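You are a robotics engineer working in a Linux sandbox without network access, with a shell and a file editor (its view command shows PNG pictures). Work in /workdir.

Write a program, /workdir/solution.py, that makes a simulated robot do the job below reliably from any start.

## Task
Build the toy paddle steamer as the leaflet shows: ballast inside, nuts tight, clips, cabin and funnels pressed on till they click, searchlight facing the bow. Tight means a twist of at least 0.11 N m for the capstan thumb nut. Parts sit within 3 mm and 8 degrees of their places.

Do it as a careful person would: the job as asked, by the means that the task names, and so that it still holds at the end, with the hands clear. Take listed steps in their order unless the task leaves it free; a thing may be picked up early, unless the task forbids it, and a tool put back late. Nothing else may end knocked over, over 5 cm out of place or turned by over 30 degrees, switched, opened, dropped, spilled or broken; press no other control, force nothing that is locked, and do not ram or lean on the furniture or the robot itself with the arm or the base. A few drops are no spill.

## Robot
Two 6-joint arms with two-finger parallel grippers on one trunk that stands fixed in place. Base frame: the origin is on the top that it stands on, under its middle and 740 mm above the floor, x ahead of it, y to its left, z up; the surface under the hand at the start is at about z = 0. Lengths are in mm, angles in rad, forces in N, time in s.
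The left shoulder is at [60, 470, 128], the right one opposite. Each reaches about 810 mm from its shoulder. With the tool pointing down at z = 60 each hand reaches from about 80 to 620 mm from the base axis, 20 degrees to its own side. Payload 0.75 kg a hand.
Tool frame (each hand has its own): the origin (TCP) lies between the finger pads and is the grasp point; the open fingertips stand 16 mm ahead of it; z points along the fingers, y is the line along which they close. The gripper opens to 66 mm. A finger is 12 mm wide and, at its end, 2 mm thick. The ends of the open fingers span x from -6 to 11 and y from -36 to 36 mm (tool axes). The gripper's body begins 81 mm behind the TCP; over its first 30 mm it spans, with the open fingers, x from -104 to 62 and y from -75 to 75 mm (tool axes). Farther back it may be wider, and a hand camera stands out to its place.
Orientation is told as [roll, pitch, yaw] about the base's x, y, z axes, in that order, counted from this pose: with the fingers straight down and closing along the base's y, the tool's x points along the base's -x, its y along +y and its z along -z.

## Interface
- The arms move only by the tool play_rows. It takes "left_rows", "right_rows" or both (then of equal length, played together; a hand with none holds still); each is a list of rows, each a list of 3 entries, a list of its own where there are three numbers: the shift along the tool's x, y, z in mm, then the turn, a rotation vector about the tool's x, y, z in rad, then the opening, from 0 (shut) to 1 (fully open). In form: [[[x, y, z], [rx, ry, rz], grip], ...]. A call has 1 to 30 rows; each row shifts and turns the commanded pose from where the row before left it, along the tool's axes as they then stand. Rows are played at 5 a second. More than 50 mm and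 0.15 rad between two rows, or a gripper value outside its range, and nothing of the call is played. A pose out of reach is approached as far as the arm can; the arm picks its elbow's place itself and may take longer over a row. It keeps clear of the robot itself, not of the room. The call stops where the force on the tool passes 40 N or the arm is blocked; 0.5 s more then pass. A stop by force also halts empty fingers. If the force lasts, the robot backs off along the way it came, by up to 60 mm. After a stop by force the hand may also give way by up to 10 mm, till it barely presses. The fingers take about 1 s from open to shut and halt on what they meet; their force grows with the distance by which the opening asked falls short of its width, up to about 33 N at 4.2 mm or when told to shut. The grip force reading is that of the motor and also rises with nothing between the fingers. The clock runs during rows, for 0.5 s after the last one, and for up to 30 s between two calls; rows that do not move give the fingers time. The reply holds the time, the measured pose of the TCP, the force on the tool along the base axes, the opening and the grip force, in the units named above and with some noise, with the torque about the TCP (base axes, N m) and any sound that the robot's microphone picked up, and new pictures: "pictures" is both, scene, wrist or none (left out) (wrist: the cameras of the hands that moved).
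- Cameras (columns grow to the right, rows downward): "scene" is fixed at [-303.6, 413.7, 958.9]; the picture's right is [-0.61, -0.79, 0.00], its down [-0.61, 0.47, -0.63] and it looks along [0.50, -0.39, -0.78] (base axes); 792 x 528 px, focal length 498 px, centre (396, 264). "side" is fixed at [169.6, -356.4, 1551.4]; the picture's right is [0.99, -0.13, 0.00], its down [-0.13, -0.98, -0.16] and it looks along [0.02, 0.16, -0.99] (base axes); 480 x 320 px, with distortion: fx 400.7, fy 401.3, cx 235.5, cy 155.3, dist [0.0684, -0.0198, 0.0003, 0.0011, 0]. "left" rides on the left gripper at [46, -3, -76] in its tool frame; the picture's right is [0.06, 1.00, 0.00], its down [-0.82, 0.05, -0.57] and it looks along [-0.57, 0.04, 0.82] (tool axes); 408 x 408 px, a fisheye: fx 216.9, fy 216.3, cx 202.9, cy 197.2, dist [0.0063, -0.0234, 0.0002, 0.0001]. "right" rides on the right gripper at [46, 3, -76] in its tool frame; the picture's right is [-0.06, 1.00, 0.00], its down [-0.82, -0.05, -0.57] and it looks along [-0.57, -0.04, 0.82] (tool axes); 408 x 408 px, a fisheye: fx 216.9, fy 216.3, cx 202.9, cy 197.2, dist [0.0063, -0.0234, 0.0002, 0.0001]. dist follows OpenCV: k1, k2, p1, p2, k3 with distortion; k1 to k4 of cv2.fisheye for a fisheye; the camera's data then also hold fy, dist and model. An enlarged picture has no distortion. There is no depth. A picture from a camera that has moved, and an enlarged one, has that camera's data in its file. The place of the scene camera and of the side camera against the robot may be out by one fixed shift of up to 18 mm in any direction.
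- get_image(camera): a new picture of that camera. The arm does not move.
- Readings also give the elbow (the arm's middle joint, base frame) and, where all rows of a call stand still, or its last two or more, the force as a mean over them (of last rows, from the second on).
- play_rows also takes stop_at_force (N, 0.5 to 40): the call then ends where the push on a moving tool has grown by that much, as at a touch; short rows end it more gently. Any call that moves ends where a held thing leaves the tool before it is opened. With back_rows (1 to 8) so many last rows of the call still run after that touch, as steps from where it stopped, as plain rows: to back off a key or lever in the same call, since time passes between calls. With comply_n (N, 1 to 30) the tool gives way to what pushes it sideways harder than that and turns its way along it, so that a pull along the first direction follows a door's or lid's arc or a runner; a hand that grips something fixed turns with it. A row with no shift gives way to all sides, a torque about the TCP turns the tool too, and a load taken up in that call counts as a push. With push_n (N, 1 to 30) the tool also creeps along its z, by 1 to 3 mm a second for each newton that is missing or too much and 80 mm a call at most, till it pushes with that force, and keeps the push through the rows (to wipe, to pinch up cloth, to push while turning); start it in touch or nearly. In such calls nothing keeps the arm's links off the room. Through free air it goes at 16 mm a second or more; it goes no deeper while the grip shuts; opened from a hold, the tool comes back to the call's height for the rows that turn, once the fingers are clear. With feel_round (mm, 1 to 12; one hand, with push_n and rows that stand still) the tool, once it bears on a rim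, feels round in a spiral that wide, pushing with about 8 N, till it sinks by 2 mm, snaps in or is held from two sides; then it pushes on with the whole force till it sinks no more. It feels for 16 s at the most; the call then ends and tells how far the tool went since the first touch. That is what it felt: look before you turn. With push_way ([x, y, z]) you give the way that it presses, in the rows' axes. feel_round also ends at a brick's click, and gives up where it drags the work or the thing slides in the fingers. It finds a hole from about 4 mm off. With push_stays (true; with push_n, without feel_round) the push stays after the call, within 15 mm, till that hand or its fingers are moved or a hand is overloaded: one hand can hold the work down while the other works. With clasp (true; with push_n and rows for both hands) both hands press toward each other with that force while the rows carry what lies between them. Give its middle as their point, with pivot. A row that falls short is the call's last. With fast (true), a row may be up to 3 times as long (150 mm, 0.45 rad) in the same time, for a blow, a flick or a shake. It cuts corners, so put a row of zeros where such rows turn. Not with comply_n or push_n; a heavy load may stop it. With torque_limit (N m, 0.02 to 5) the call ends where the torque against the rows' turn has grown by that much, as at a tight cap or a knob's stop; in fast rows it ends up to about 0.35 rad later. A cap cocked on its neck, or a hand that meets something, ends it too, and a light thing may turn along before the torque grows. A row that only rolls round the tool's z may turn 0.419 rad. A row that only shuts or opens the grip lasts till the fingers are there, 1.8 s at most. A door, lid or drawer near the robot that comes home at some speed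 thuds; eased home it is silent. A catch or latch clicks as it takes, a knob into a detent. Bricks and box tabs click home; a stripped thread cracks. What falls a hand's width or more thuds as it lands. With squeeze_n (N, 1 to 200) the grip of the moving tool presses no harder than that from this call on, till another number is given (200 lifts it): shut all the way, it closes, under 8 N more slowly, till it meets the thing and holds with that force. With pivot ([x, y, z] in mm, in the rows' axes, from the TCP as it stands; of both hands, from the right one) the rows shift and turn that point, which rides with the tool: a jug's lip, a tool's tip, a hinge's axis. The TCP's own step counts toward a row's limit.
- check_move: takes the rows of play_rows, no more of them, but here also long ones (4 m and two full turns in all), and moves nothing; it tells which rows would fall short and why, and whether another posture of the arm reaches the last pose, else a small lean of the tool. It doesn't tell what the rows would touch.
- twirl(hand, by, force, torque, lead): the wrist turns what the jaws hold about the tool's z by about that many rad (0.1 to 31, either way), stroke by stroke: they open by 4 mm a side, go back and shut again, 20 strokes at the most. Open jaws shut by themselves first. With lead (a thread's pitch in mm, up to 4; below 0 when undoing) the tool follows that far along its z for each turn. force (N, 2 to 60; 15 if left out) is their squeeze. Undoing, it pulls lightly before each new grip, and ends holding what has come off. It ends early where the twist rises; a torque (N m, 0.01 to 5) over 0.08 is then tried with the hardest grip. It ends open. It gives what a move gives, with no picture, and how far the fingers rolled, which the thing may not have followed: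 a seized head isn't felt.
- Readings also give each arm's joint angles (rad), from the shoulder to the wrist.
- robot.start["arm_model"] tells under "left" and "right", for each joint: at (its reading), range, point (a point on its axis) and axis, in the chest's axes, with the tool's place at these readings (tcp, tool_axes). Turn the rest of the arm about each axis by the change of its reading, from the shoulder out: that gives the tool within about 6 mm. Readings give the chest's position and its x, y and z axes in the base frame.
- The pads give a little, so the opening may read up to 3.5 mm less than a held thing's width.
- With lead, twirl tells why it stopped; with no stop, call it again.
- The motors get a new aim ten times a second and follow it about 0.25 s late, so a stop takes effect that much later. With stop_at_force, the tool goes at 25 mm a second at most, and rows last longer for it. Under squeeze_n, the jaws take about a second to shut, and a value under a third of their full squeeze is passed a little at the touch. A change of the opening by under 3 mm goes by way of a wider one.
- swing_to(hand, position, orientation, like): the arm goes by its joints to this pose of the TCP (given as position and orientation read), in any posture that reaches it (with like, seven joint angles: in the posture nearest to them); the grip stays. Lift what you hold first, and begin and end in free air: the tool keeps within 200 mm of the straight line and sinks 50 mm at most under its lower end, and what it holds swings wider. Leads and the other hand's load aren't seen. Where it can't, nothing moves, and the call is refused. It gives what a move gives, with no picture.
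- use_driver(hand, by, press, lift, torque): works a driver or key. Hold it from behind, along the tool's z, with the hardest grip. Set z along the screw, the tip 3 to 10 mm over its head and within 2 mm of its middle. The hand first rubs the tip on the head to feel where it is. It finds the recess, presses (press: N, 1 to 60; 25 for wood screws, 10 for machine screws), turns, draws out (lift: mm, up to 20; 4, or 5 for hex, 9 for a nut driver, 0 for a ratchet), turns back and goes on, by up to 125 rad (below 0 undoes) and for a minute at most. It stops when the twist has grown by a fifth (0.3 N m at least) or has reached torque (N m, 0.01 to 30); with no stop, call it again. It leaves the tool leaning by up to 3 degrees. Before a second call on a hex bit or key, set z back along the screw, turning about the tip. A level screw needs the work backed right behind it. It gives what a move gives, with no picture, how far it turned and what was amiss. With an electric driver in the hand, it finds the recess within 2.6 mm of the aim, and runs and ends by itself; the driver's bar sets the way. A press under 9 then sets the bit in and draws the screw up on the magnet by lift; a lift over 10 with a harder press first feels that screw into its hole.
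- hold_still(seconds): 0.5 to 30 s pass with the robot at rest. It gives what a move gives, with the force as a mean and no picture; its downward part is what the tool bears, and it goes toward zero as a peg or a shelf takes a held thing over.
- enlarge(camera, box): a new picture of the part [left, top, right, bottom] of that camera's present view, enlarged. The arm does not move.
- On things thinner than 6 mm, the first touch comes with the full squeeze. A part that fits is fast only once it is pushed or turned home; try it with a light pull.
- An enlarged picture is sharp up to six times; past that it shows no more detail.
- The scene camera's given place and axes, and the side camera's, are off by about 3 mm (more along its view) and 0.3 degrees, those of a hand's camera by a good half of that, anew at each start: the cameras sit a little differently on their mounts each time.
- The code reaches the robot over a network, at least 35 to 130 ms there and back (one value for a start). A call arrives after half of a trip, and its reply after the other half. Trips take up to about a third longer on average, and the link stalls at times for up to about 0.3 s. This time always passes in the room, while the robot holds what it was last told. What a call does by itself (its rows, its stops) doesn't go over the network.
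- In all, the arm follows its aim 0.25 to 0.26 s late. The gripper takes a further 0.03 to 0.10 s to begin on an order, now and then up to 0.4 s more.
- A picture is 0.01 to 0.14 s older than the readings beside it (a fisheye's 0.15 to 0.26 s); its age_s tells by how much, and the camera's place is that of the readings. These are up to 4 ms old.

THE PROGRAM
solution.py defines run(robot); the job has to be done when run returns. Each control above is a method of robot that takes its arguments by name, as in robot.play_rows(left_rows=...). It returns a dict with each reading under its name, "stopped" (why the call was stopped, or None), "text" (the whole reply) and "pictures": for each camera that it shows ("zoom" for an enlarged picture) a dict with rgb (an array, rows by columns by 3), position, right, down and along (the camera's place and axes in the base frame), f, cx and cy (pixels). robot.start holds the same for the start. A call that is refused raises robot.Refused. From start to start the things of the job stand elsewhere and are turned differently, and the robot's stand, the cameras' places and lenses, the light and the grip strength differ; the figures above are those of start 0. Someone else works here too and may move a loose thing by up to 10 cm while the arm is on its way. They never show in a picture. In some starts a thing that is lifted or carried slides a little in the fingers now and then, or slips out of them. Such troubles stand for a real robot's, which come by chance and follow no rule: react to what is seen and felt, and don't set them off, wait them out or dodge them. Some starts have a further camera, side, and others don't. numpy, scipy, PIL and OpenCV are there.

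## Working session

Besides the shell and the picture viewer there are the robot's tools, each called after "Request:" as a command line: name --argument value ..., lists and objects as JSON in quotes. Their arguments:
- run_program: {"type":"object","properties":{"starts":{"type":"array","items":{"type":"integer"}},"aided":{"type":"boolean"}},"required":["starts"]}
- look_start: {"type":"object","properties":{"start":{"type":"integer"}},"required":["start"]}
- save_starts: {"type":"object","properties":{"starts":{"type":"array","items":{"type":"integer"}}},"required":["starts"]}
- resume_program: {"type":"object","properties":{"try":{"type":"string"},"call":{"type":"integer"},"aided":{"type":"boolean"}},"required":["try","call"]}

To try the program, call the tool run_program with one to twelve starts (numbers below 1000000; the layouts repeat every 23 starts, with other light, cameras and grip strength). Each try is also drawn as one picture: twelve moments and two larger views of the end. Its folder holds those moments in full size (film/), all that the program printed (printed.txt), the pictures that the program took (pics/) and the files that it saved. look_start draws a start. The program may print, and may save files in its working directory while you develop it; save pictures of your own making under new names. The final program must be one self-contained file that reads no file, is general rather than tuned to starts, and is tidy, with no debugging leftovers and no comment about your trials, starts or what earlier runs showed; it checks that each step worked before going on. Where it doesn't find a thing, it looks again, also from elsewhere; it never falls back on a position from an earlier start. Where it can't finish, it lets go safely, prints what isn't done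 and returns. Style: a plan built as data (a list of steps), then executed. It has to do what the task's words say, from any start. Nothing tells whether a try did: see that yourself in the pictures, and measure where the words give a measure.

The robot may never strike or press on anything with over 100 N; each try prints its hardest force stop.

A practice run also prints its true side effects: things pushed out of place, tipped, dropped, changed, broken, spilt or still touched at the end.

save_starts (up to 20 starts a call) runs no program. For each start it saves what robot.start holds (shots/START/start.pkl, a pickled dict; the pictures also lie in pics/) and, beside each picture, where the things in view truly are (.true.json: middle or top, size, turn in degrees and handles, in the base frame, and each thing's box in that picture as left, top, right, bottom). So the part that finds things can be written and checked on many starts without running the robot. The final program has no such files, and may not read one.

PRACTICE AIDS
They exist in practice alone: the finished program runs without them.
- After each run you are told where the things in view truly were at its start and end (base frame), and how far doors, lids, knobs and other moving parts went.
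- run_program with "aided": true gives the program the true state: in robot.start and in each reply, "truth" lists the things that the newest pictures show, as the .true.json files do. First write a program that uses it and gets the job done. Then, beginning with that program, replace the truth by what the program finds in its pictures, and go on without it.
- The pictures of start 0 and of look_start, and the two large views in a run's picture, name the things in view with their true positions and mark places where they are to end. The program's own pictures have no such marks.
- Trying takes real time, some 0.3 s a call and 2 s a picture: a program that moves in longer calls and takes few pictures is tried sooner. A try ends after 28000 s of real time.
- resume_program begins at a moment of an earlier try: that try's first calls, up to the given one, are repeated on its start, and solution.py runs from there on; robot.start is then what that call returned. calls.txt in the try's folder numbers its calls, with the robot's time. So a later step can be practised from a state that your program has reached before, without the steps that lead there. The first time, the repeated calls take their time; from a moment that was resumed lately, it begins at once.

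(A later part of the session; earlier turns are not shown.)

```bash
cd /workdir; cat runs/015_start5/log.txt | head -150; cat dev/run15.py
```

```text
#0 t0 c277 plan name=nut cost=0.0 lean=0.0 yaw=345.0 side=left at=[546.73,308.89,0.13] relay=None
#1 t458 c280 locate name=nut score=0.9 moved=[1.34,0.61,0.21,0.01,0.0,-0.0]
#2 t463 c284 close name=nut score=0.91 moved=[-0.18,-0.23,-0.23,-0.0,0.0,-0.02]
#3 t469 c288 grip name=nut width=22.6 miss=[0.83,0.14,-3.01,-0.0,0.0,-0.0] shift=[-0.4,0.1,0.49,-0.0,-0.0,0.0] text=
#4 t475 c291 boat support=0.86 seen=224 moved=[-2.3,1.48,-3.23,0.02,0.02,-0.01]
#5 t475 c292 held name=nut support=[0.88,0.85] seen=222 moved=[0.09,-0.39,-0.82,-0.0,0.0,0.01]
#6 t475 c292 mouth name=hull support=0.98 seen=87 moved=[0.04,-0.49,-0.18,0.0,0.0,-0.0] hname=nut
#7 t479 c295 held name=nut support=[0.87,0.89] seen=224 moved=[0.09,-0.05,0.14,0.0,-0.0,-0.0]
#8 t479 c295 mouth name=hull support=1.0 seen=26 moved=[-0.01,-0.72,0.02,0.0,0.0,0.0] hname=nut
#9 t480 c296 trim tries=0 miss=[-0.04,0.02,0.0,0.25,-0.15,-0.16] above=5.74
#10 t482 c298 dip name=nut aside=[0,0] miss=[-0.06,0.11,-6.57,0.61,0.74,0.16]
#11 t484 c299 press newtons=1.5 left=6.82 force=[5.21,-9.9,11.3] heard=
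start c299 q6=0.056 lag=7 [316.9  45.2  76.9] F [ 5.21 -9.9  11.3 ] w 22.6 
[('toy boat', [321.0, -21.0, 29.0], [0.0, 58.0], -90.0)]
roll c302 q6=0.452 lag=10 [316.7  45.3  76.7] F [ 1.67 -5.12  7.84] w 22.5 
roll c303 q6=0.851 lag=12 [316.6  45.4  76.6] F [ 0.64 -3.3   6.  ] w 22.5 
roll c304 q6=1.257 lag=6 [316.4  45.4  76.5] F [ 1.12 -3.39  6.85] w 22.5 
roll c305 q6=1.653 lag=9 [316.1  45.6  76.1] F [-1.85  1.53  3.28] w 22.5 
roll c306 q6=2.057 lag=6 [316.1  45.8  75.9] F [-0.97 -0.97  6.1 ] w 22.5 
roll c307 q6=2.452 lag=11 [316.1  45.9  75.6] F [ 2.79 -6.08 10.87] w 22.5 
roll c308 q6=2.857 lag=6 [316.4  46.2  75.7] F [ 3.04 -5.96 10.65] w 22.5 
[('toy boat', [321.0, -21.0, 29.0], [0.0, 58.0], -90.0)]
   TEXT left hand out of reach, approached as far as the arm can: row 2 (row 2: joint 6 at its end (1 is at the shoulder); short by 1.0 mm and 0.087 rad)
back c312 q6=3.053 lag=0 [316.9  46.9  76.2] F [ 2.3 -4.6  0.5] w 32.9 
#12 t500 c313 nut 
grip c314 q6=3.060 lag=-6 [316.5  46.9  76.1] F [-0.43  0.88 -0.4 ] w 22.8 
press c315 q6=3.058 lag=1 [316.5  46.7  75.8] F [-0.74  3.57  6.55] w 22.8 
[('toy boat', [322.0, -21.0, 29.0], [0.0, 58.0], -91.0)]
   TEXT left hand out of reach, approached as far as the arm can: row 1 (row 1: joint 6 at its end (1 is at the shoulder); short by 2.0 mm and 0.122 rad)
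back c319 q6=3.059 lag=0 [314.7  44.6  77.3] F [-3.8  6.3 -1.7] w 32.8 
#13 t507 c320 nut 
grip c321 q6=3.058 lag=2 [314.8  44.3  77.4] F [-2.95  5.71 -0.51] w 22.5 
press c322 q6=3.056 lag=2 [314.3  44.3  75.7] F [ 4.92 -6.76  9.18] w 22.5 
[('toy boat', [320.0, -23.0, 29.0], [0.0, 58.0], -90.0)]
   TEXT left hand out of reach, approached as far as the arm can: row 1 (row 1: joint 6 at its end (1 is at the shoulder); short by 1.0 mm and 0.122 rad)
back c326 q6=3.055 lag=0 [312.9  45.   73.4] F [ 1.7 -2.4  1.4] w 32.7 
#14 t514 c327 nut 
grip c328 q6=3.059 lag=-4 [312.1  45.2  73. ] F [-0.26  1.53  0.38] w 20.9 
press c329 q6=3.057 lag=2 [312.   45.1  72.8] F [ 2.63 -3.83  9.89] w 20.9 
[('toy boat', [319.0, -23.0, 29.0], [0.0, 58.0], -90.0)]
   TEXT left hand out of reach, approached as far as the arm can: row 1 (row 1: joint 6 at its end (1 is at the shoulder); short by 1.0 mm and 0.122 rad)
back c333 q6=3.058 lag=0 [312.4  44.3  74.3] F [-3.7  6.3 -2. ] w 32.4 
#15 t521 c334 nut 
grip c335 q6=3.060 lag=-2 [312.5  44.   74.7] F [-1.68  3.83 -0.85] w 22.0 
press c336 q6=3.058 lag=2 [310.8  46.2  71.7] F [ 1.83 -2.63  6.05] w 20.3 
[('toy boat', [318.0, -22.0, 29.0], [0.0, 58.0], -89.0)]
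   TEXT left hand out of reach, approached as far as the arm can: row 1 (row 1: joint 6 at its end (1 is at the shoulder); short by 1.0 mm and 0.122 rad)
back c340 q6=3.055 lag=0 [308.7  46.8  71. ] F [ 0.9  0.6 -0.7] w 33.3 
#16 t529 c341 nut 
grip c342 q6=3.059 lag=-4 [308.2  47.9  69.2] F [ 3.15 -4.18  1.64] w 19.8 
press c343 q6=3.059 lag=-0 [307.5  49.9  65.4] F [-0.5  -2.62  6.63] w 18.7 
[('toy boat', [318.0, -22.0, 29.0], [0.0, 58.0], -89.0)]
   TEXT left hand out of reach, approached as far as the arm can: row 1 (row 1: joint 6 at its end (1 is at the shoulder); short by 1.0 mm and 0.122 rad)
back c347 q6=3.060 lag=0 [310.8  52.7  64.6] F [ 0.3 -0.1  0.1] w 33.1 
#17 t536 c348 nut 
grip c349 q6=3.059 lag=1 [310.1  52.4  64.5] F [-0.25  0.09  1.41] w 18.8 
press c350 q6=3.060 lag=-1 [309.8  52.8  62.5] F [ 3.85 -7.43 11.55] w 18.8 
[('toy boat', [320.0, -20.0, 29.0], [0.0, 58.0], -90.0)]
   TEXT left hand out of reach, approached as far as the arm can: row 1 (row 1: joint 6 at its end (1 is at the shoulder); short by 1.0 mm and 0.122 rad)
back c354 q6=3.060 lag=0 [314.8  55.7  63. ] F [ 2.  -0.3  3. ] w 33.0 
#18 t544 c355 nut 
grip c356 q6=3.057 lag=3 [309.7  52.7  62.7] F [ 3.03 -4.59  3.97] w 18.4 
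press c357 q6=3.057 lag=0 [309.7  52.7  62.6] F [ 0.81 -3.99  4.73] w 18.4 
@guarded
def run(robot):
    job=load_state(Counted(robot),'/workdir/runs/014_start5',7);step=PLAN[7]
    job.take(step);arm=job.holder;thing=job.held
    turn=job.best_seat(job.seat_of(step),step.depth+25)
    job.travel(arm,arm.chain.solve(lifted(job.seat_of(step)@turn,step.depth+25)@inv(job.in_hand)));job.see_boat(arm)
    mouth=job.enter(step,turn);job.push_home(step,mouth)
    def truth():
        r=job.robot.enlarge(camera=arm.side,box=[100,60,308,268])
        return [(t['name'][:8],t['centre'],t['foot_top_z'],t['yaw']) for t in r['truth'] if 'nut' in t['name'] or 'hull' in t['name']]
    def note(tag): say(tag,f"c{STATE['calls']} q6={arm.told[5]:.3f} lag={(arm.aim[5]-arm.told[5])*1000:.0f}",arm.tool[:3,3].round(1),'F',arm.force,'w',arm.width,arm.heard)
    note('start');say(truth())
    arm.grip(0,squeeze_n=10)
    for stroke in range(7):
        tight=False
        while arm.aim[5]<2.5:
            arm.send([arm.aim+[0,0,0,0,0,.4]],rest=2);note('roll')
            if arm.aim[5]-arm.told[5]>.03: tight=True;break
        say(truth())
        if tight: break
        arm.ease();arm.grip(33);arm.send([np.r_[arm.aim[:5],-2.7]],rest=2);note('back')
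        log('nut',view=arm.look(job.seat_of(step)[None,:3,3]+15*UP,25));arm.grip(0);note('grip');arm.press(arm.tool[:3,3],1.5);note('press')
```

```bash
cd /workdir; wc -l src/*.py; cat src/d_arm.py
```

```text
   209 src/a_geometry.py
   178 src/b_models.py
   369 src/c_vision.py
   275 src/d_arm.py
   115 src/e_search.py
   251 src/f_bench.py
    52 src/g_survey.py
   258 src/h_job.py
   241 src/i_build.py
    30 src/j_plan.py
  1978 total


# ---------------------------------------------------------------- arms

STIFFNESS = np.array([43.0, 80.0, 80.0, 10.0, 30.0, 8.0]) * 1000   # N mm per rad, joint by joint
SLACK = np.array([1.2, 16.0, 6.0, 1.2, 2.2, 2.0]) / 1000           # half of each joint's friction band, rad
OFFSET_SPREAD = np.array([1.0, 2.0, 2.0, 3.0, 3.0, 3.0]) * DEG          # how far the joints may be from their readings
FULL_OPENING = 66.0


class Trouble(Exception):
    """A step cannot go on as planned."""


class Lost(Trouble):
    """The part has left the fingers."""


def turned(axis, angles):
    c, s = np.cos(angles), np.sin(angles)
    R = np.zeros(np.shape(angles) + (3, 3))
    i, j = (axis + 1) % 3, (axis + 2) % 3
    R[..., axis, axis], R[..., i, i], R[..., j, j], R[..., j, i], R[..., i, j] = 1, c, c, s, -s
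    return R


class Chain:
    """Base turn, two links and a roll-pitch-roll wrist. All joints at zero point straight up."""

    def __init__(self, model, chest, tool):
        used = [i for i, axis in enumerate(model["axis"]) if norm(np.array(axis)) > 0.5]
        points = apply(chest, np.array(model["point"])[used])
        self.shoulder = points[1]
        self.upper, self.fore = norm(points[2] - points[1]), norm(points[4] - points[2])
        self.hand = norm(apply(chest, model["tcp"]) - points[4])
        rest = np.array(model["at"])[used]
        signs = np.sign(np.sum(self.jacobian(self.solve(tool))[3:].T * np.array(model["axis"])[used], axis=1))
        q = self.solve(tool, signs * rest)
        limits = q[:, None] + signs[:, None] * (np.array(model["range"])[used] - rest[:, None])
        self.low, self.high = limits.min(axis=1), limits.max(axis=1)
        self.joints = lambda readings: q + signs * (np.array(readings)[used] - rest)

    def frames(self, q):
        """Each joint's axes after its turn, and the elbow, wrist and tool points."""
        axes = [turned(2, q[..., 0])]
        for i, axis in enumerate((1, 1, 2, 1, 2), 1):
            axes.append(axes[-1] @ turned(axis, q[..., i]))
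        elbow = self.shoulder + self.upper * axes[1][..., 2]
        wrist = elbow + self.fore * axes[2][..., 2]
        return axes, elbow, wrist, wrist + self.hand * axes[5][..., 2]

    def forward(self, q):
        axes, _, _, tip = self.frames(q)
        T = np.zeros(q.shape[:-1] + (4, 4))
        T[..., :3, :3], T[..., :3, 3], T[..., 3, 3] = axes[5], tip, 1
        return T

    def jacobian(self, q, point=None):
        axes, elbow, wrist, tip = self.frames(q)
        spins = np.array([R[:, k] for R, k in zip(axes, (2, 1, 1, 2, 1, 2))])
        pivots = np.array([self.shoulder, self.shoulder, elbow, wrist, wrist, wrist])
        return np.c_[np.cross(spins, (tip if point is None else point) - pivots), spins].T

    def solve(self, T, near=None):
        """Joint angles for tool poses, elbow up; not a number where they are out of reach."""
        w = T[..., :3, 3] - self.hand * T[..., :3, 2] - self.shoulder
        cosine = (np.sum(w ** 2, axis=-1) - self.upper ** 2 - self.fore ** 2) / (2 * self.upper * self.fore)
        bend = np.where(np.abs(cosine) < 1, np.arccos(np.clip(cosine, -1, 1)), np.nan)
        turn = np.arctan2(w[..., 1], w[..., 0])
        lean = (np.arctan2(np.hypot(w[..., 0], w[..., 1]), w[..., 2])
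                - np.arctan2(self.fore * np.sin(bend), self.upper + self.fore * cosine))
        R = np.swapaxes(turned(2, turn) @ turned(1, lean + bend), -1, -2) @ T[..., :3, :3]
        q = np.stack([turn, lean, bend, np.arctan2(R[..., 1, 2], R[..., 0, 2]),
                      np.arccos(np.clip(R[..., 2, 2], -1, 1)), np.arctan2(R[..., 2, 1], -R[..., 2, 0])], axis=-1)
        return q if near is None else near + wrap(q - near)

    def room(self, q):
        """How far the joints are from their limits and from stretched postures, in rad; below 0 if beyond."""
        room = np.minimum(q - np.maximum(self.low, [-2.1, -9, 0.2, -1.6, 0.2, -9]),
                          np.minimum(self.high, [2.1, 9, 9, 1.6, 9, 9]) - q).min(axis=-1)
        return np.nan_to_num(room, nan=-1.0)

    def elbow_corners(self, q):
        """Two points at the upper arm's far end, which stands out behind the elbow."""
        axes, elbow, _, _ = self.frames(q)
        return elbow[..., None, :] + np.array([[-59, 25, -12], [-59, -25, -12]]) @ np.swapaxes(axes[1], -1, -2)


def between(A, B, count):
    """Poses along the straight way from A to B, without A."""
    step = gap(A, B)
    return np.array([nudged(A, step * k / count) for k in range(1, count + 1)])


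class Arm:
    """One arm. Poses and joint angles are the true ones as far as the offsets are known."""

    def __init__(self, robot, side):
        self.robot, self.side, start = robot, side, robot.start
        chest = pose(start["chest position"], np.array(start["chest axes"]).T)
        self.chain = Chain(start["arm_model"][side], chest, self.told_pose(start))
        self.lens = View(start["pictures"][side])
        self.told_mount = inv(self.told_pose(start)) @ self.lens.T
        self.mount = self.told_mount.copy()
        self.offsets = np.zeros(6)
        self.opening, self.heard, self.wood = 1.0, "", None
        self.read(start)
        self.forget_aim()

    def told_pose(self, reply):
        axes = Rotation.from_euler("xyz", reply[self.side + "_orientation"]).as_matrix() @ DOWNWARD
        return pose(reply[self.side + "_position"], axes)

    def read(self, reply):
        angles = self.chain.joints(reply[self.side + "_joint angles"])
        solved = self.chain.solve(self.told_pose(reply), angles)
        self.told = solved if np.all(np.abs(solved - angles) < 0.05) else angles
        self.width = reply[self.side + "_gripper_width"]
        self.force = np.array(reply.get(self.side + "_mean force", reply[self.side + "_force"]))
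        self.reply = reply
        self.heard += "".join(line for line in reply.get("text", "").splitlines() if line.startswith("heard"))
        trace(self)  # dev

    @property
    def q(self):
        return self.told + self.offsets

    @property
    def tool(self):
        return self.chain.forward(self.q)

    def wound_up(self):
        """How far the motors' aim lies beyond the first three joints, from the force they report."""
        wrist = self.chain.frames(self.told)[2]
        return -self.chain.jacobian(self.told, wrist)[:3].T @ self.force / STIFFNESS

    def forget_aim(self):
        """After a stop the motors' aim is no longer the one sent: reckon it anew."""
        self.aim = self.told + self.wound_up()
        self.edges = np.array([-SLACK, SLACK])
        self.heading = np.zeros(6)

    def send(self, aims, rest=1, **options):
        """Play the motors' aims, one a row where the row limits allow it. Returns why it stopped, if it did."""
        rows, before = [], self.chain.forward(self.aim)
        for T in self.chain.forward(np.array(aims)):
            step = gap(before, T)
            count = int(max(norm(step[:3]) / 49, norm(step[3:]) / 0.147)) + 1
            for after in between(before, T, count):
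                row = inv(before) @ after
                rows.append([row[:3, 3].tolist(), rotvec(row).tolist(), self.opening])
                before = after
        rows += [[[0, 0, 0], [0, 0, 0], self.opening]] * rest
        self.aim = np.array(aims[-1])
        for first in range(0, len(rows), 30):
            self.read(self.robot.play_rows(**{self.side + "_rows": rows[first:first + 30]}, **options))
            if self.reply["stopped"]:
                self.forget_aim()
                return self.reply["stopped"]
        if np.any(np.abs(self.aim - self.told - self.wound_up()) > 0.15):
            self.forget_aim()
        return None

    def follow(self, path, rest=1, free=True):
        """Go along joint angles, always aiming past them by the friction that is in the way."""
        path, start = np.array(path) - self.offsets, self.told
        heading, lead, aims, turns = self.heading, self.aim - self.told, [], np.zeros(6, bool)
        moving = np.zeros(6, bool)
        for before, after in zip([start, *path], path):
            ahead = (after if len(path) > 12 else path[-1]) - before
            now = np.abs(ahead) > 0.0003
            turns = np.where(now, np.sign(ahead) != heading, turns) | (turns & (len(path) <= 12))
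            heading = np.where(now, np.sign(ahead), heading)
            lead = np.where(now, np.where(heading > 0, self.edges[1], self.edges[0]), lead)
            moving |= now
            if not aims and turns.any():
                aims.append(start + lead)
            aims.append(after + lead)
        self.heading = heading
        stopped = self.send(aims, rest)
        if free and not stopped and self.heading.any():
            self.learn_friction(moving, turns & (np.abs(path[-1] - start) < 0.06))
        return stopped

    def learn_friction(self, moved, turned_back):
        """A joint that has just moved rests at one edge of its friction band."""
        for j in np.flatnonzero(moved):
            this = int(self.heading[j] > 0)
            change = self.aim[j] - self.told[j] - self.edges[this, j]
            width = self.edges[1, j] - self.edges[0, j] + self.heading[j] * change * turned_back[j]
            self.edges[this, j] += change
            self.edges[1 - this, j] = self.edges[this, j] - self.heading[j] * np.clip(width, 0.6 * SLACK[j], 3 * SLACK[j])

    def line(self, T, speed=150.0, rest=2, free=True):
        step = gap(self.tool, T)
        count = int(max(norm(step[:3]), 300 * norm(step[3:])) / (0.2 * speed)) + 1
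        path = self.chain.solve(between(self.tool, T, count), self.q)
        if self.chain.room(path[-1]) < -0.1 or np.isnan(path).any():
            raise Trouble("a pose is out of reach")
        return self.follow(path, rest, free)

    def settle(self, T, within=1.2, speed=60.0, tries=3):
        """Bring the tool to a pose, correcting until the readings agree."""
        for _ in range(tries):
            if self.line(T, speed, rest=3):
                raise Trouble("the arm was stopped on its way")
            miss = gap(self.tool, T)
            if max(norm(miss[:3]), 80 * norm(miss[3:])) < within:
                break

    def nudge(self, step, point, rest=3):
        """Move the motors' aim so that the tool would shift, and turn about a point, by this step."""
        self.heading = np.zeros(6)
        return self.send([self.aim + np.linalg.solve(self.chain.jacobian(self.q, point), step)], rest)

    def relax(self):
        """Take the aim of the shoulder and elbow into the middle of their friction, where they do not creep."""
        middle = self.told + self.edges.mean(axis=0)
        self.send([self.aim + (middle - self.aim) * [0, 1, 0.5, 0, 0, 0]], rest=2)

    def way_down(self, point):
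        """How a point of the tool moves per mm that it sinks when the shoulder alone turns, and that turn."""
        swing = self.chain.jacobian(self.q, point)[:3, 1]
        return swing / -swing[2], -1 / swing[2]

    def dip(self, point, depth, rest=3):
        """Lower a point of the tool by the shoulder alone: with the other joints at rest it strays least."""
        aims = np.tile(self.aim, (int(depth / 5) + 2, 1))
        aims[:, 1] = self.told[1] + self.edges[1, 1] + np.linspace(0, depth, len(aims)) * self.way_down(point)[1]
        self.heading[1] = 1
        return self.send(aims, rest)

    def pressing(self, point, force):
        """The motors' aim at which the tool, resting as it is, pushes with a force at a point."""
        lead = self.chain.jacobian(self.q, point)[:3].T @ force / STIFFNESS
        return self.told + self.edges.mean(axis=0) + lead + np.clip(lead, -SLACK, SLACK)

    def press(self, point, newtons, rest=3):
        self.heading = np.zeros(6)
        return self.send(np.linspace(self.aim, self.pressing(point, -newtons * UP), 5)[1:], rest)

    def ease(self):
        """Stop pushing, and stay."""
        self.heading = np.zeros(6)
        self.send(np.linspace(self.aim, self.told + self.edges.mean(axis=0), 3)[1:])

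    def grip(self, width, **options):
        self.opening = float(np.clip(width / FULL_OPENING, 0, 1))
        self.send([self.aim], **options)

    def camera(self, q=None):
        return self.chain.forward(self.q if q is None else q) @ self.mount

    def fingers(self):
        return [(mesh, self.tool @ at(y=side * self.width / 2)) for mesh, side in zip(FINGERS, (1, -1))]

    def links(self):
        """Rough bodies of the whole arm, which hide the table from the fixed camera."""
        axes, elbow, _, tip = self.chain.frames(self.q)
        origins = self.chain.shoulder, self.chain.shoulder, elbow, tip
        return [(mesh, pose(origin, axes[k])) for mesh, origin, k in zip(LINKS, origins, (0, 1, 2, 5))]

    def placed(self, picture):
        view = View(picture, self.wood)
        view.told = self.chain.solve(view.T @ inv(self.told_mount), self.told)
        view.T, view.fingers = self.camera(view.told + self.offsets), self.fingers()
        return view

    def look(self, points=None, margin=6.0):
        """A picture of the hand's camera: the whole of it, or enlarged round some points."""
        self.lens.T = self.camera()
        box = None if points is None else self.lens.box(points, margin)
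        if box is None or box[2] - box[0] > 0.75 * self.lens.size[0]:
            return self.placed(self.robot.get_image(camera=self.side)["pictures"][self.side])
        return self.placed(self.robot.enlarge(camera=self.side, box=box)["pictures"]["zoom"])
```

```bash
cd /workdir; cat src/h_job.py
```

```text
# ---------------------------------------------------------------- the job

class Missing(Trouble):
    """A thing is not where it was last seen."""

    def __init__(self, thing):
        super().__init__(f"the {thing.name} is not where it was")
        self.thing = thing


def levelled(T, z=None):
    return at(T[0, 3], T[1, 3], T[2, 3] if z is None else z, yaw_of(T))


def nearest_variant(name, T, like):
    """Pose T, turned to the one of its look-alike yaws that is nearest to another pose's."""
    order, turn = KINDS[name].order, yaw_of(inv(T) @ like)
    return T @ at(yaw=turn - wrap(turn, 2 * PI / order) if order else turn)


class Workplace:
    """The robot at its bench: moves the arms about and keeps track of the things."""

    def __init__(self, robot):
        self.robot, self.bench = robot, Bench()
        self.arms = [Arm(robot, side) for side in ("left", "right")]
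        self.scene_shift, self.hull = np.zeros(3), None
        self.held, self.holder, self.in_hand = None, None, None

    # -- moving

    def parking(self, arm):
        return arm.chain.solve(pose(arm.chain.shoulder * [1, 1, 0] + [240, -10 * np.sign(arm.chain.shoulder[1]), 280], DOWNWARD))

    def park(self, arm):
        if np.abs(arm.q - self.parking(arm)).max() > 0.15:
            self.drive(arm, self.parking(arm))

    def load(self):
        """Balls in the tool's frame that cover the held part."""
        return np.c_[apply(self.in_hand, self.held.mesh.spots[:80]), np.full(80, 2.0)]

    def drive(self, arm, q):
        stopped = arm.follow(self.bench.route(arm, q, self.load() if self.holder is arm else None), rest=2)
        self.check_hold()
        if stopped:
            raise Trouble(f"the {arm.side} arm was stopped: {stopped}")

    def travel(self, arm, q):
        for other in self.arms:
            if other is not arm:
                self.park(other)
        self.drive(arm, q)

    def check_hold(self):
        if self.held and self.holder.width < KINDS[self.held.name].width - 6.5:
            raise Lost(f"the {self.held.name} slipped out of the fingers")

    # -- seeing

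    def scene_view(self):
        """The table as the fixed camera sees it, pieced together from enlargements."""
        for arm in self.arms:
            self.park(arm)
        whole = View(self.robot.get_image(camera="scene")["pictures"]["scene"])
        pixels = whole.project(TABLE[4:-12:4, 8:-8:4].reshape(-1, 3) + 20 * UP)
        rgb, (width, height) = cv2.resize(whole.rgb, None, fx=4, fy=4, interpolation=cv2.INTER_CUBIC), whole.size
        for i, j in np.unique(pixels[whole.shows(pixels)] // (whole.size // 4), axis=0).astype(int):
            box = np.array([i, j, i + 1, j + 1]) * np.tile(whole.size // 4, 2)
            zoom = self.robot.enlarge(camera="scene", box=box.tolist())["pictures"]["zoom"]
            rgb[j * height:(j + 1) * height, i * width:(i + 1) * width] = zoom["rgb"]
        view = View({**zoom, "rgb": rgb, "cx": zoom["cx"] + i * width, "cy": zoom["cy"] + j * height})
        view.T[:3, 3] += self.scene_shift
        view.robot = [(POLE, at())] + [link for arm in self.arms for link in arm.links()]
        view.balance()
        return view

    def survey(self):
        """Find the hull, calibrate the arms on it, then find the parts."""
        scene = self.scene_view()
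        for name, middle in (("hull", (300, 0)), ("leaflet", (600, 0))):
            self.bench.things += hunt(scene, name, [], scene.robot, region=(np.array(middle), 220))[:1]
        if not self.bench.named("hull"):
            raise Trouble("the hull is not in sight")
        self.hull = self.bench.named("hull")[0]
        seen = Fit([scene.crop(self.hull.middle, 210).shrunk(1.5)], alone(self.hull.mesh), self.hull.T,
                   firmness(20, 12, 0.3, 3), screens=scene.robot, reach=(8, 5, 3, 2, 1.5)).T
        self.hull.T, self.hull.place = levelled(seen, 0), at()
        self.calibrate()
        self.scene_shift = self.hull.T[:3, 3] - seen[:3, 3]
        scene.T[:3, 3] += self.scene_shift
        self.bench.things = [self.hull]
        for name, middle in (("leaflet", (600, 0)), ("hull tray", (330, 330)), ("fittings tray", (330, -370))):
            self.bench.things += hunt(scene, name, self.bench.things, scene.robot, region=(np.array(middle), 200))[:1]
        for thing in self.bench.things:
            thing.T, thing.score = levelled(thing.T, 0), 1.0
        for tray in self.bench.named("fittings tray"):
            self.bench.walls = tray.T[:2, 3] + ALCOVE
        self.bench.search(scene, scene.robot)
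        self.bench.mark_bare(scene, scene.robot)
        log("scene", view=scene.shrunk(2), things=self.bench.things)  # dev
        self.sweep(self.bench.unexplained(12, 4))
        self.bench.mark_clutter()

    def calibrate(self):
        calibration = Calibration(self.arms, self.hull)
        for arm in self.arms:
            towards = unit((arm.chain.shoulder - self.hull.T[:3, 3]) * [1, 1, 0])
            options = np.concatenate([self.bench.viewpoints(arm, self.hull.T[:3, 3] + 40 * UP + shift * towards, 230)[0]
                                      for shift in (10, 60)])
            chosen = [options[np.argmin(norm(options - arm.q))]]
            while len(chosen) < 8:
                apart = norm((options[:, None] - np.array(chosen)) * [1, 1, 1, 1, 1, 0.45]).min(axis=1)
                chosen.append(options[np.argmax(apart)])
            woods = []
            for q in sorted(chosen[:5], key=lambda q: q[5]) + chosen[5:]:
                self.travel(arm, q)
                view = arm.look()
                if calibration.add(arm, view):
                    woods.append(view.balance())
                log("calibrate", view=view, side=arm.side, T=self.hull.T, offsets=arm.offsets / DEG, good=len(woods))  # dev
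                if len(woods) == 5:
                    break
            if len(woods) < 2:
                raise Trouble(f"the {arm.side} hand's camera does not make out the hull")
            arm.wood = np.median(woods, axis=0)
            if arm is self.arms[-1]:
                self.park(arm)

    def inspect(self, point, radius=115, names=None):
        """Look down on a place with a hand's camera and search it for parts."""
        options = []
        for arm in self.arms:
            for distance in (290, 240):
                for q, lean in zip(*self.bench.viewpoints(arm, point, distance)):
                    options.append((3 * lean + 0.15 * norm(q - arm.q) + (distance < 290) + 0.001 * norm(point - arm.chain.shoulder),
                                    arm.side, tuple(q), arm))
        if not options:
            return
        *_, q, arm = min(options)
        self.travel(arm, np.array(q))
        view = arm.look(point[None], radius)
        self.bench.search(view, view.fingers, (point, 1.4 * radius), names)
        self.bench.mark_bare(view, view.fingers)
        log("inspect", view=view, side=arm.side, point=point, things=self.bench.things)  # dev

    def sweep(self, cells, until_found=None):
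        """Inspect those of these cells that were not seen bare and the parts in doubt, or all until a part is found."""
        reach = np.min([norm(TABLE[..., :2] - arm.chain.shoulder[:2]) for arm in self.arms], axis=0)
        cells = cells & (reach < 700) & (self.bench.to_walls(TABLE) > 40) & (self.bench.to_posts(TABLE) > 10)
        for leaflet in self.bench.named("leaflet"):
            local = apply(inv(leaflet.T), TABLE)
            cells &= (local[..., 0] < -5) | (np.abs(local[..., 1]) > 220)
        done = np.zeros_like(cells)
        for _ in range(40):
            todo = cells if until_found else cells & ~self.bench.bare
            todo = cv2.morphologyEx(todo.astype(np.uint8), cv2.MORPH_OPEN, np.ones((4, 4))) > 0
            for thing in self.bench.loose():
                todo |= (norm(TABLE[..., :2] - thing.middle[:2]) < 40) & (thing.score < SURE) & (thing.name in self.bench.wanted())
            todo = (todo & ~done).astype(np.float32)
            if not todo.any() or (until_found and until_found not in self.bench.wanted()):
                break
            worth = cv2.GaussianBlur(todo, (0, 0), 12) ** 0.3 - np.min(
                [norm(TABLE - arm.tool[:3, 3]) + 400 * (np.abs(arm.q - self.parking(arm)).max() < 0.15) for arm in self.arms], axis=0) / 2000
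            point = TABLE.reshape(-1, 3)[np.argmax(np.where(cv2.GaussianBlur(todo, (0, 0), 8) > 0.002, worth, -9))]
            point = TABLE[(todo > 0) & (norm(TABLE - point) < max(110, norm(TABLE[todo > 0] - point).min() + 20))].mean(axis=0)
            self.inspect(point)
            done |= norm(TABLE - point) < 112

    def refine(self, view, name, T, screens):
        """A loose part's pose from a close picture: it stands level on its floor unless the picture shows otherwise."""
        mesh, reach = MESHES[name], (4, 2.5, 1.5, 0.8, 0.5)
        floor = floor_level(T[:3, 3], self.bench.things)
        perched = KINDS[name].perch and T[2, 3] > floor + KINDS[name].perch / 2
        fit = Fit([view], alone(mesh), T, firmness(10, 0.8, 0.4, 10), levelled(T, floor + perched * KINDS[name].perch), screens, reach)
        if fit.support < 0.9:
            free = Fit([view], alone(mesh), T, firmness(10, 3, 8, 10), screens=screens, reach=reach)
            if free.support > fit.support + 0.08 and apply(free.T, mesh.points)[:, 2].min() > floor - 4:
                fit = free
        paint, _ = paint_match(view, mesh, fit.T, screens)
        return Thing(name, fit.T, min(fit.support, fit.all_round, 1.0) * (0.4 + 0.6 * paint))

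    def locate(self, arm, thing, margin=25):
        """Measure a loose part's pose with a hand's camera."""
        view = arm.look(apply(thing.T, thing.mesh.points), margin)
        others = [other for other in self.bench.things if other is not thing and other.score >= SURE]
        screens = view.fingers + self.bench.screens([thing])
        guesses = [thing] + hunt(view, thing.name, others, view.fingers, (thing.middle, margin + 10))[:2]
        best = max((self.refine(view, thing.name, guess.T, screens) for guess in guesses), key=lambda found: found.score)
        log("locate", view=view, name=thing.name, T=best.T, score=best.score, moved=gap(thing.T, nearest_variant(thing.name, best.T, thing.T)))  # dev
        if best.score < 0.5:
            raise Missing(thing)
        thing.T, thing.score = nearest_variant(thing.name, best.T, thing.T), max(best.score, thing.score, SURE)

    def find_again(self, name, near=None):
        """Search for a kind of part: near a point, then with the fixed camera, then all over the table."""
        if near is not None:
            self.inspect(near * [1, 1, 0], 135, [name])
        if name in self.bench.wanted():
            scene = self.scene_view()
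            self.bench.search(scene, scene.robot, names=[name])
        if name in self.bench.wanted() and not self.bench.likeliest(name):
            self.sweep(np.ones_like(self.bench.bare), name)

    def held_body(self):
        return [(self.held.mesh, self.holder.tool @ self.in_hand)] if self.held else []

    def see_held(self, view):
        """Measure how the part sits in the fingers; it may have slid."""
        arm, mesh = self.holder, self.held.mesh
        T = arm.tool @ self.in_hand
        pads = arm.tool @ at(3, 0, FINGER_LENGTH - KINDS[self.held.name].deep)
        fits = [Fit([view], alone(mesh), T, firmness_in(pads, T[:3, 3], spreads), screens=view.fingers, reach=reach)
                for spreads, reach in (((0.7, 0.4, 0.5, 0.7, 1.0, 1.5), (1.5, 1, 0.6, 0.4)),
                                       ((5, 0.5, 5, 1.5, 12, 5), (7, 5, 3, 2, 1, 0.6, 0.4)))]
        fit = fits[int(fits[1].support > fits[0].support + 0.08)]
        log("held", view=view, name=self.held.name, T=fit.T, support=[f.support for f in fits], seen=fit.seen, tool=arm.tool, moved=gap(self.in_hand, inv(arm.tool) @ fit.T))  # dev
        if fit.support > 0.4:
            self.in_hand = inv(arm.tool) @ fit.T
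        return fit.support

    def move_boat(self, T):
        for thing in self.bench.things:
            if thing.place is not None:
                thing.T = T @ thing.place

    def sight_boat(self, arm):
        """The boat's pose as a hand's camera sees it, or None if too little of it shows."""
        view = arm.look()
        base = [thing for thing in self.bench.things if thing.place is not None and thing.name in ("hull", "deck", "cabin")]
        fit = Fit([view], [(thing.mesh, thing.place) for thing in base], self.hull.T, firmness(8, 2, 0.35, 2), levelled(self.hull.T, 0),
                  view.fingers + self.held_body() + self.bench.screens(base), reach=(5, 3, 2, 1.2, 0.8), count=600)
        log("boat", view=view, T=fit.T, support=fit.support, seen=fit.seen, moved=gap(self.hull.T, fit.T), things=[t for t in self.bench.things if t.place is not None])  # dev
        return fit.T if fit.support > 0.45 and fit.seen > 60 else None

    def see_boat(self, arm):
        T = self.sight_boat(arm)
        if T is None:
            raise Missing(self.hull)
        self.move_boat(T)

    def peek_at_boat(self, arm, over):
        """Measure the boat's pose from both sides of a tool pose from which the held part hides it."""
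        sightings = []
        for side in (1, -1):
            for aside, rise in ((100, 5), (100, 30), (80, 45)):
                T = lifted(over, rise) @ at(y=side * aside)
                q = arm.chain.solve(T)
                if arm.chain.room(q) > 0.05 and self.bench.margins(T, np.r_[hand_balls(FULL_OPENING), self.load()]).min() > 15:
                    self.travel(arm, q)
                    sightings.append(self.sight_boat(arm))
                    break
        sightings = [T for T in sightings if T is not None]
        if not sightings:
            raise Missing(self.hull)
        self.move_boat(nudged(sightings[0], gap(sightings[0], sightings[-1]) / 2))
```

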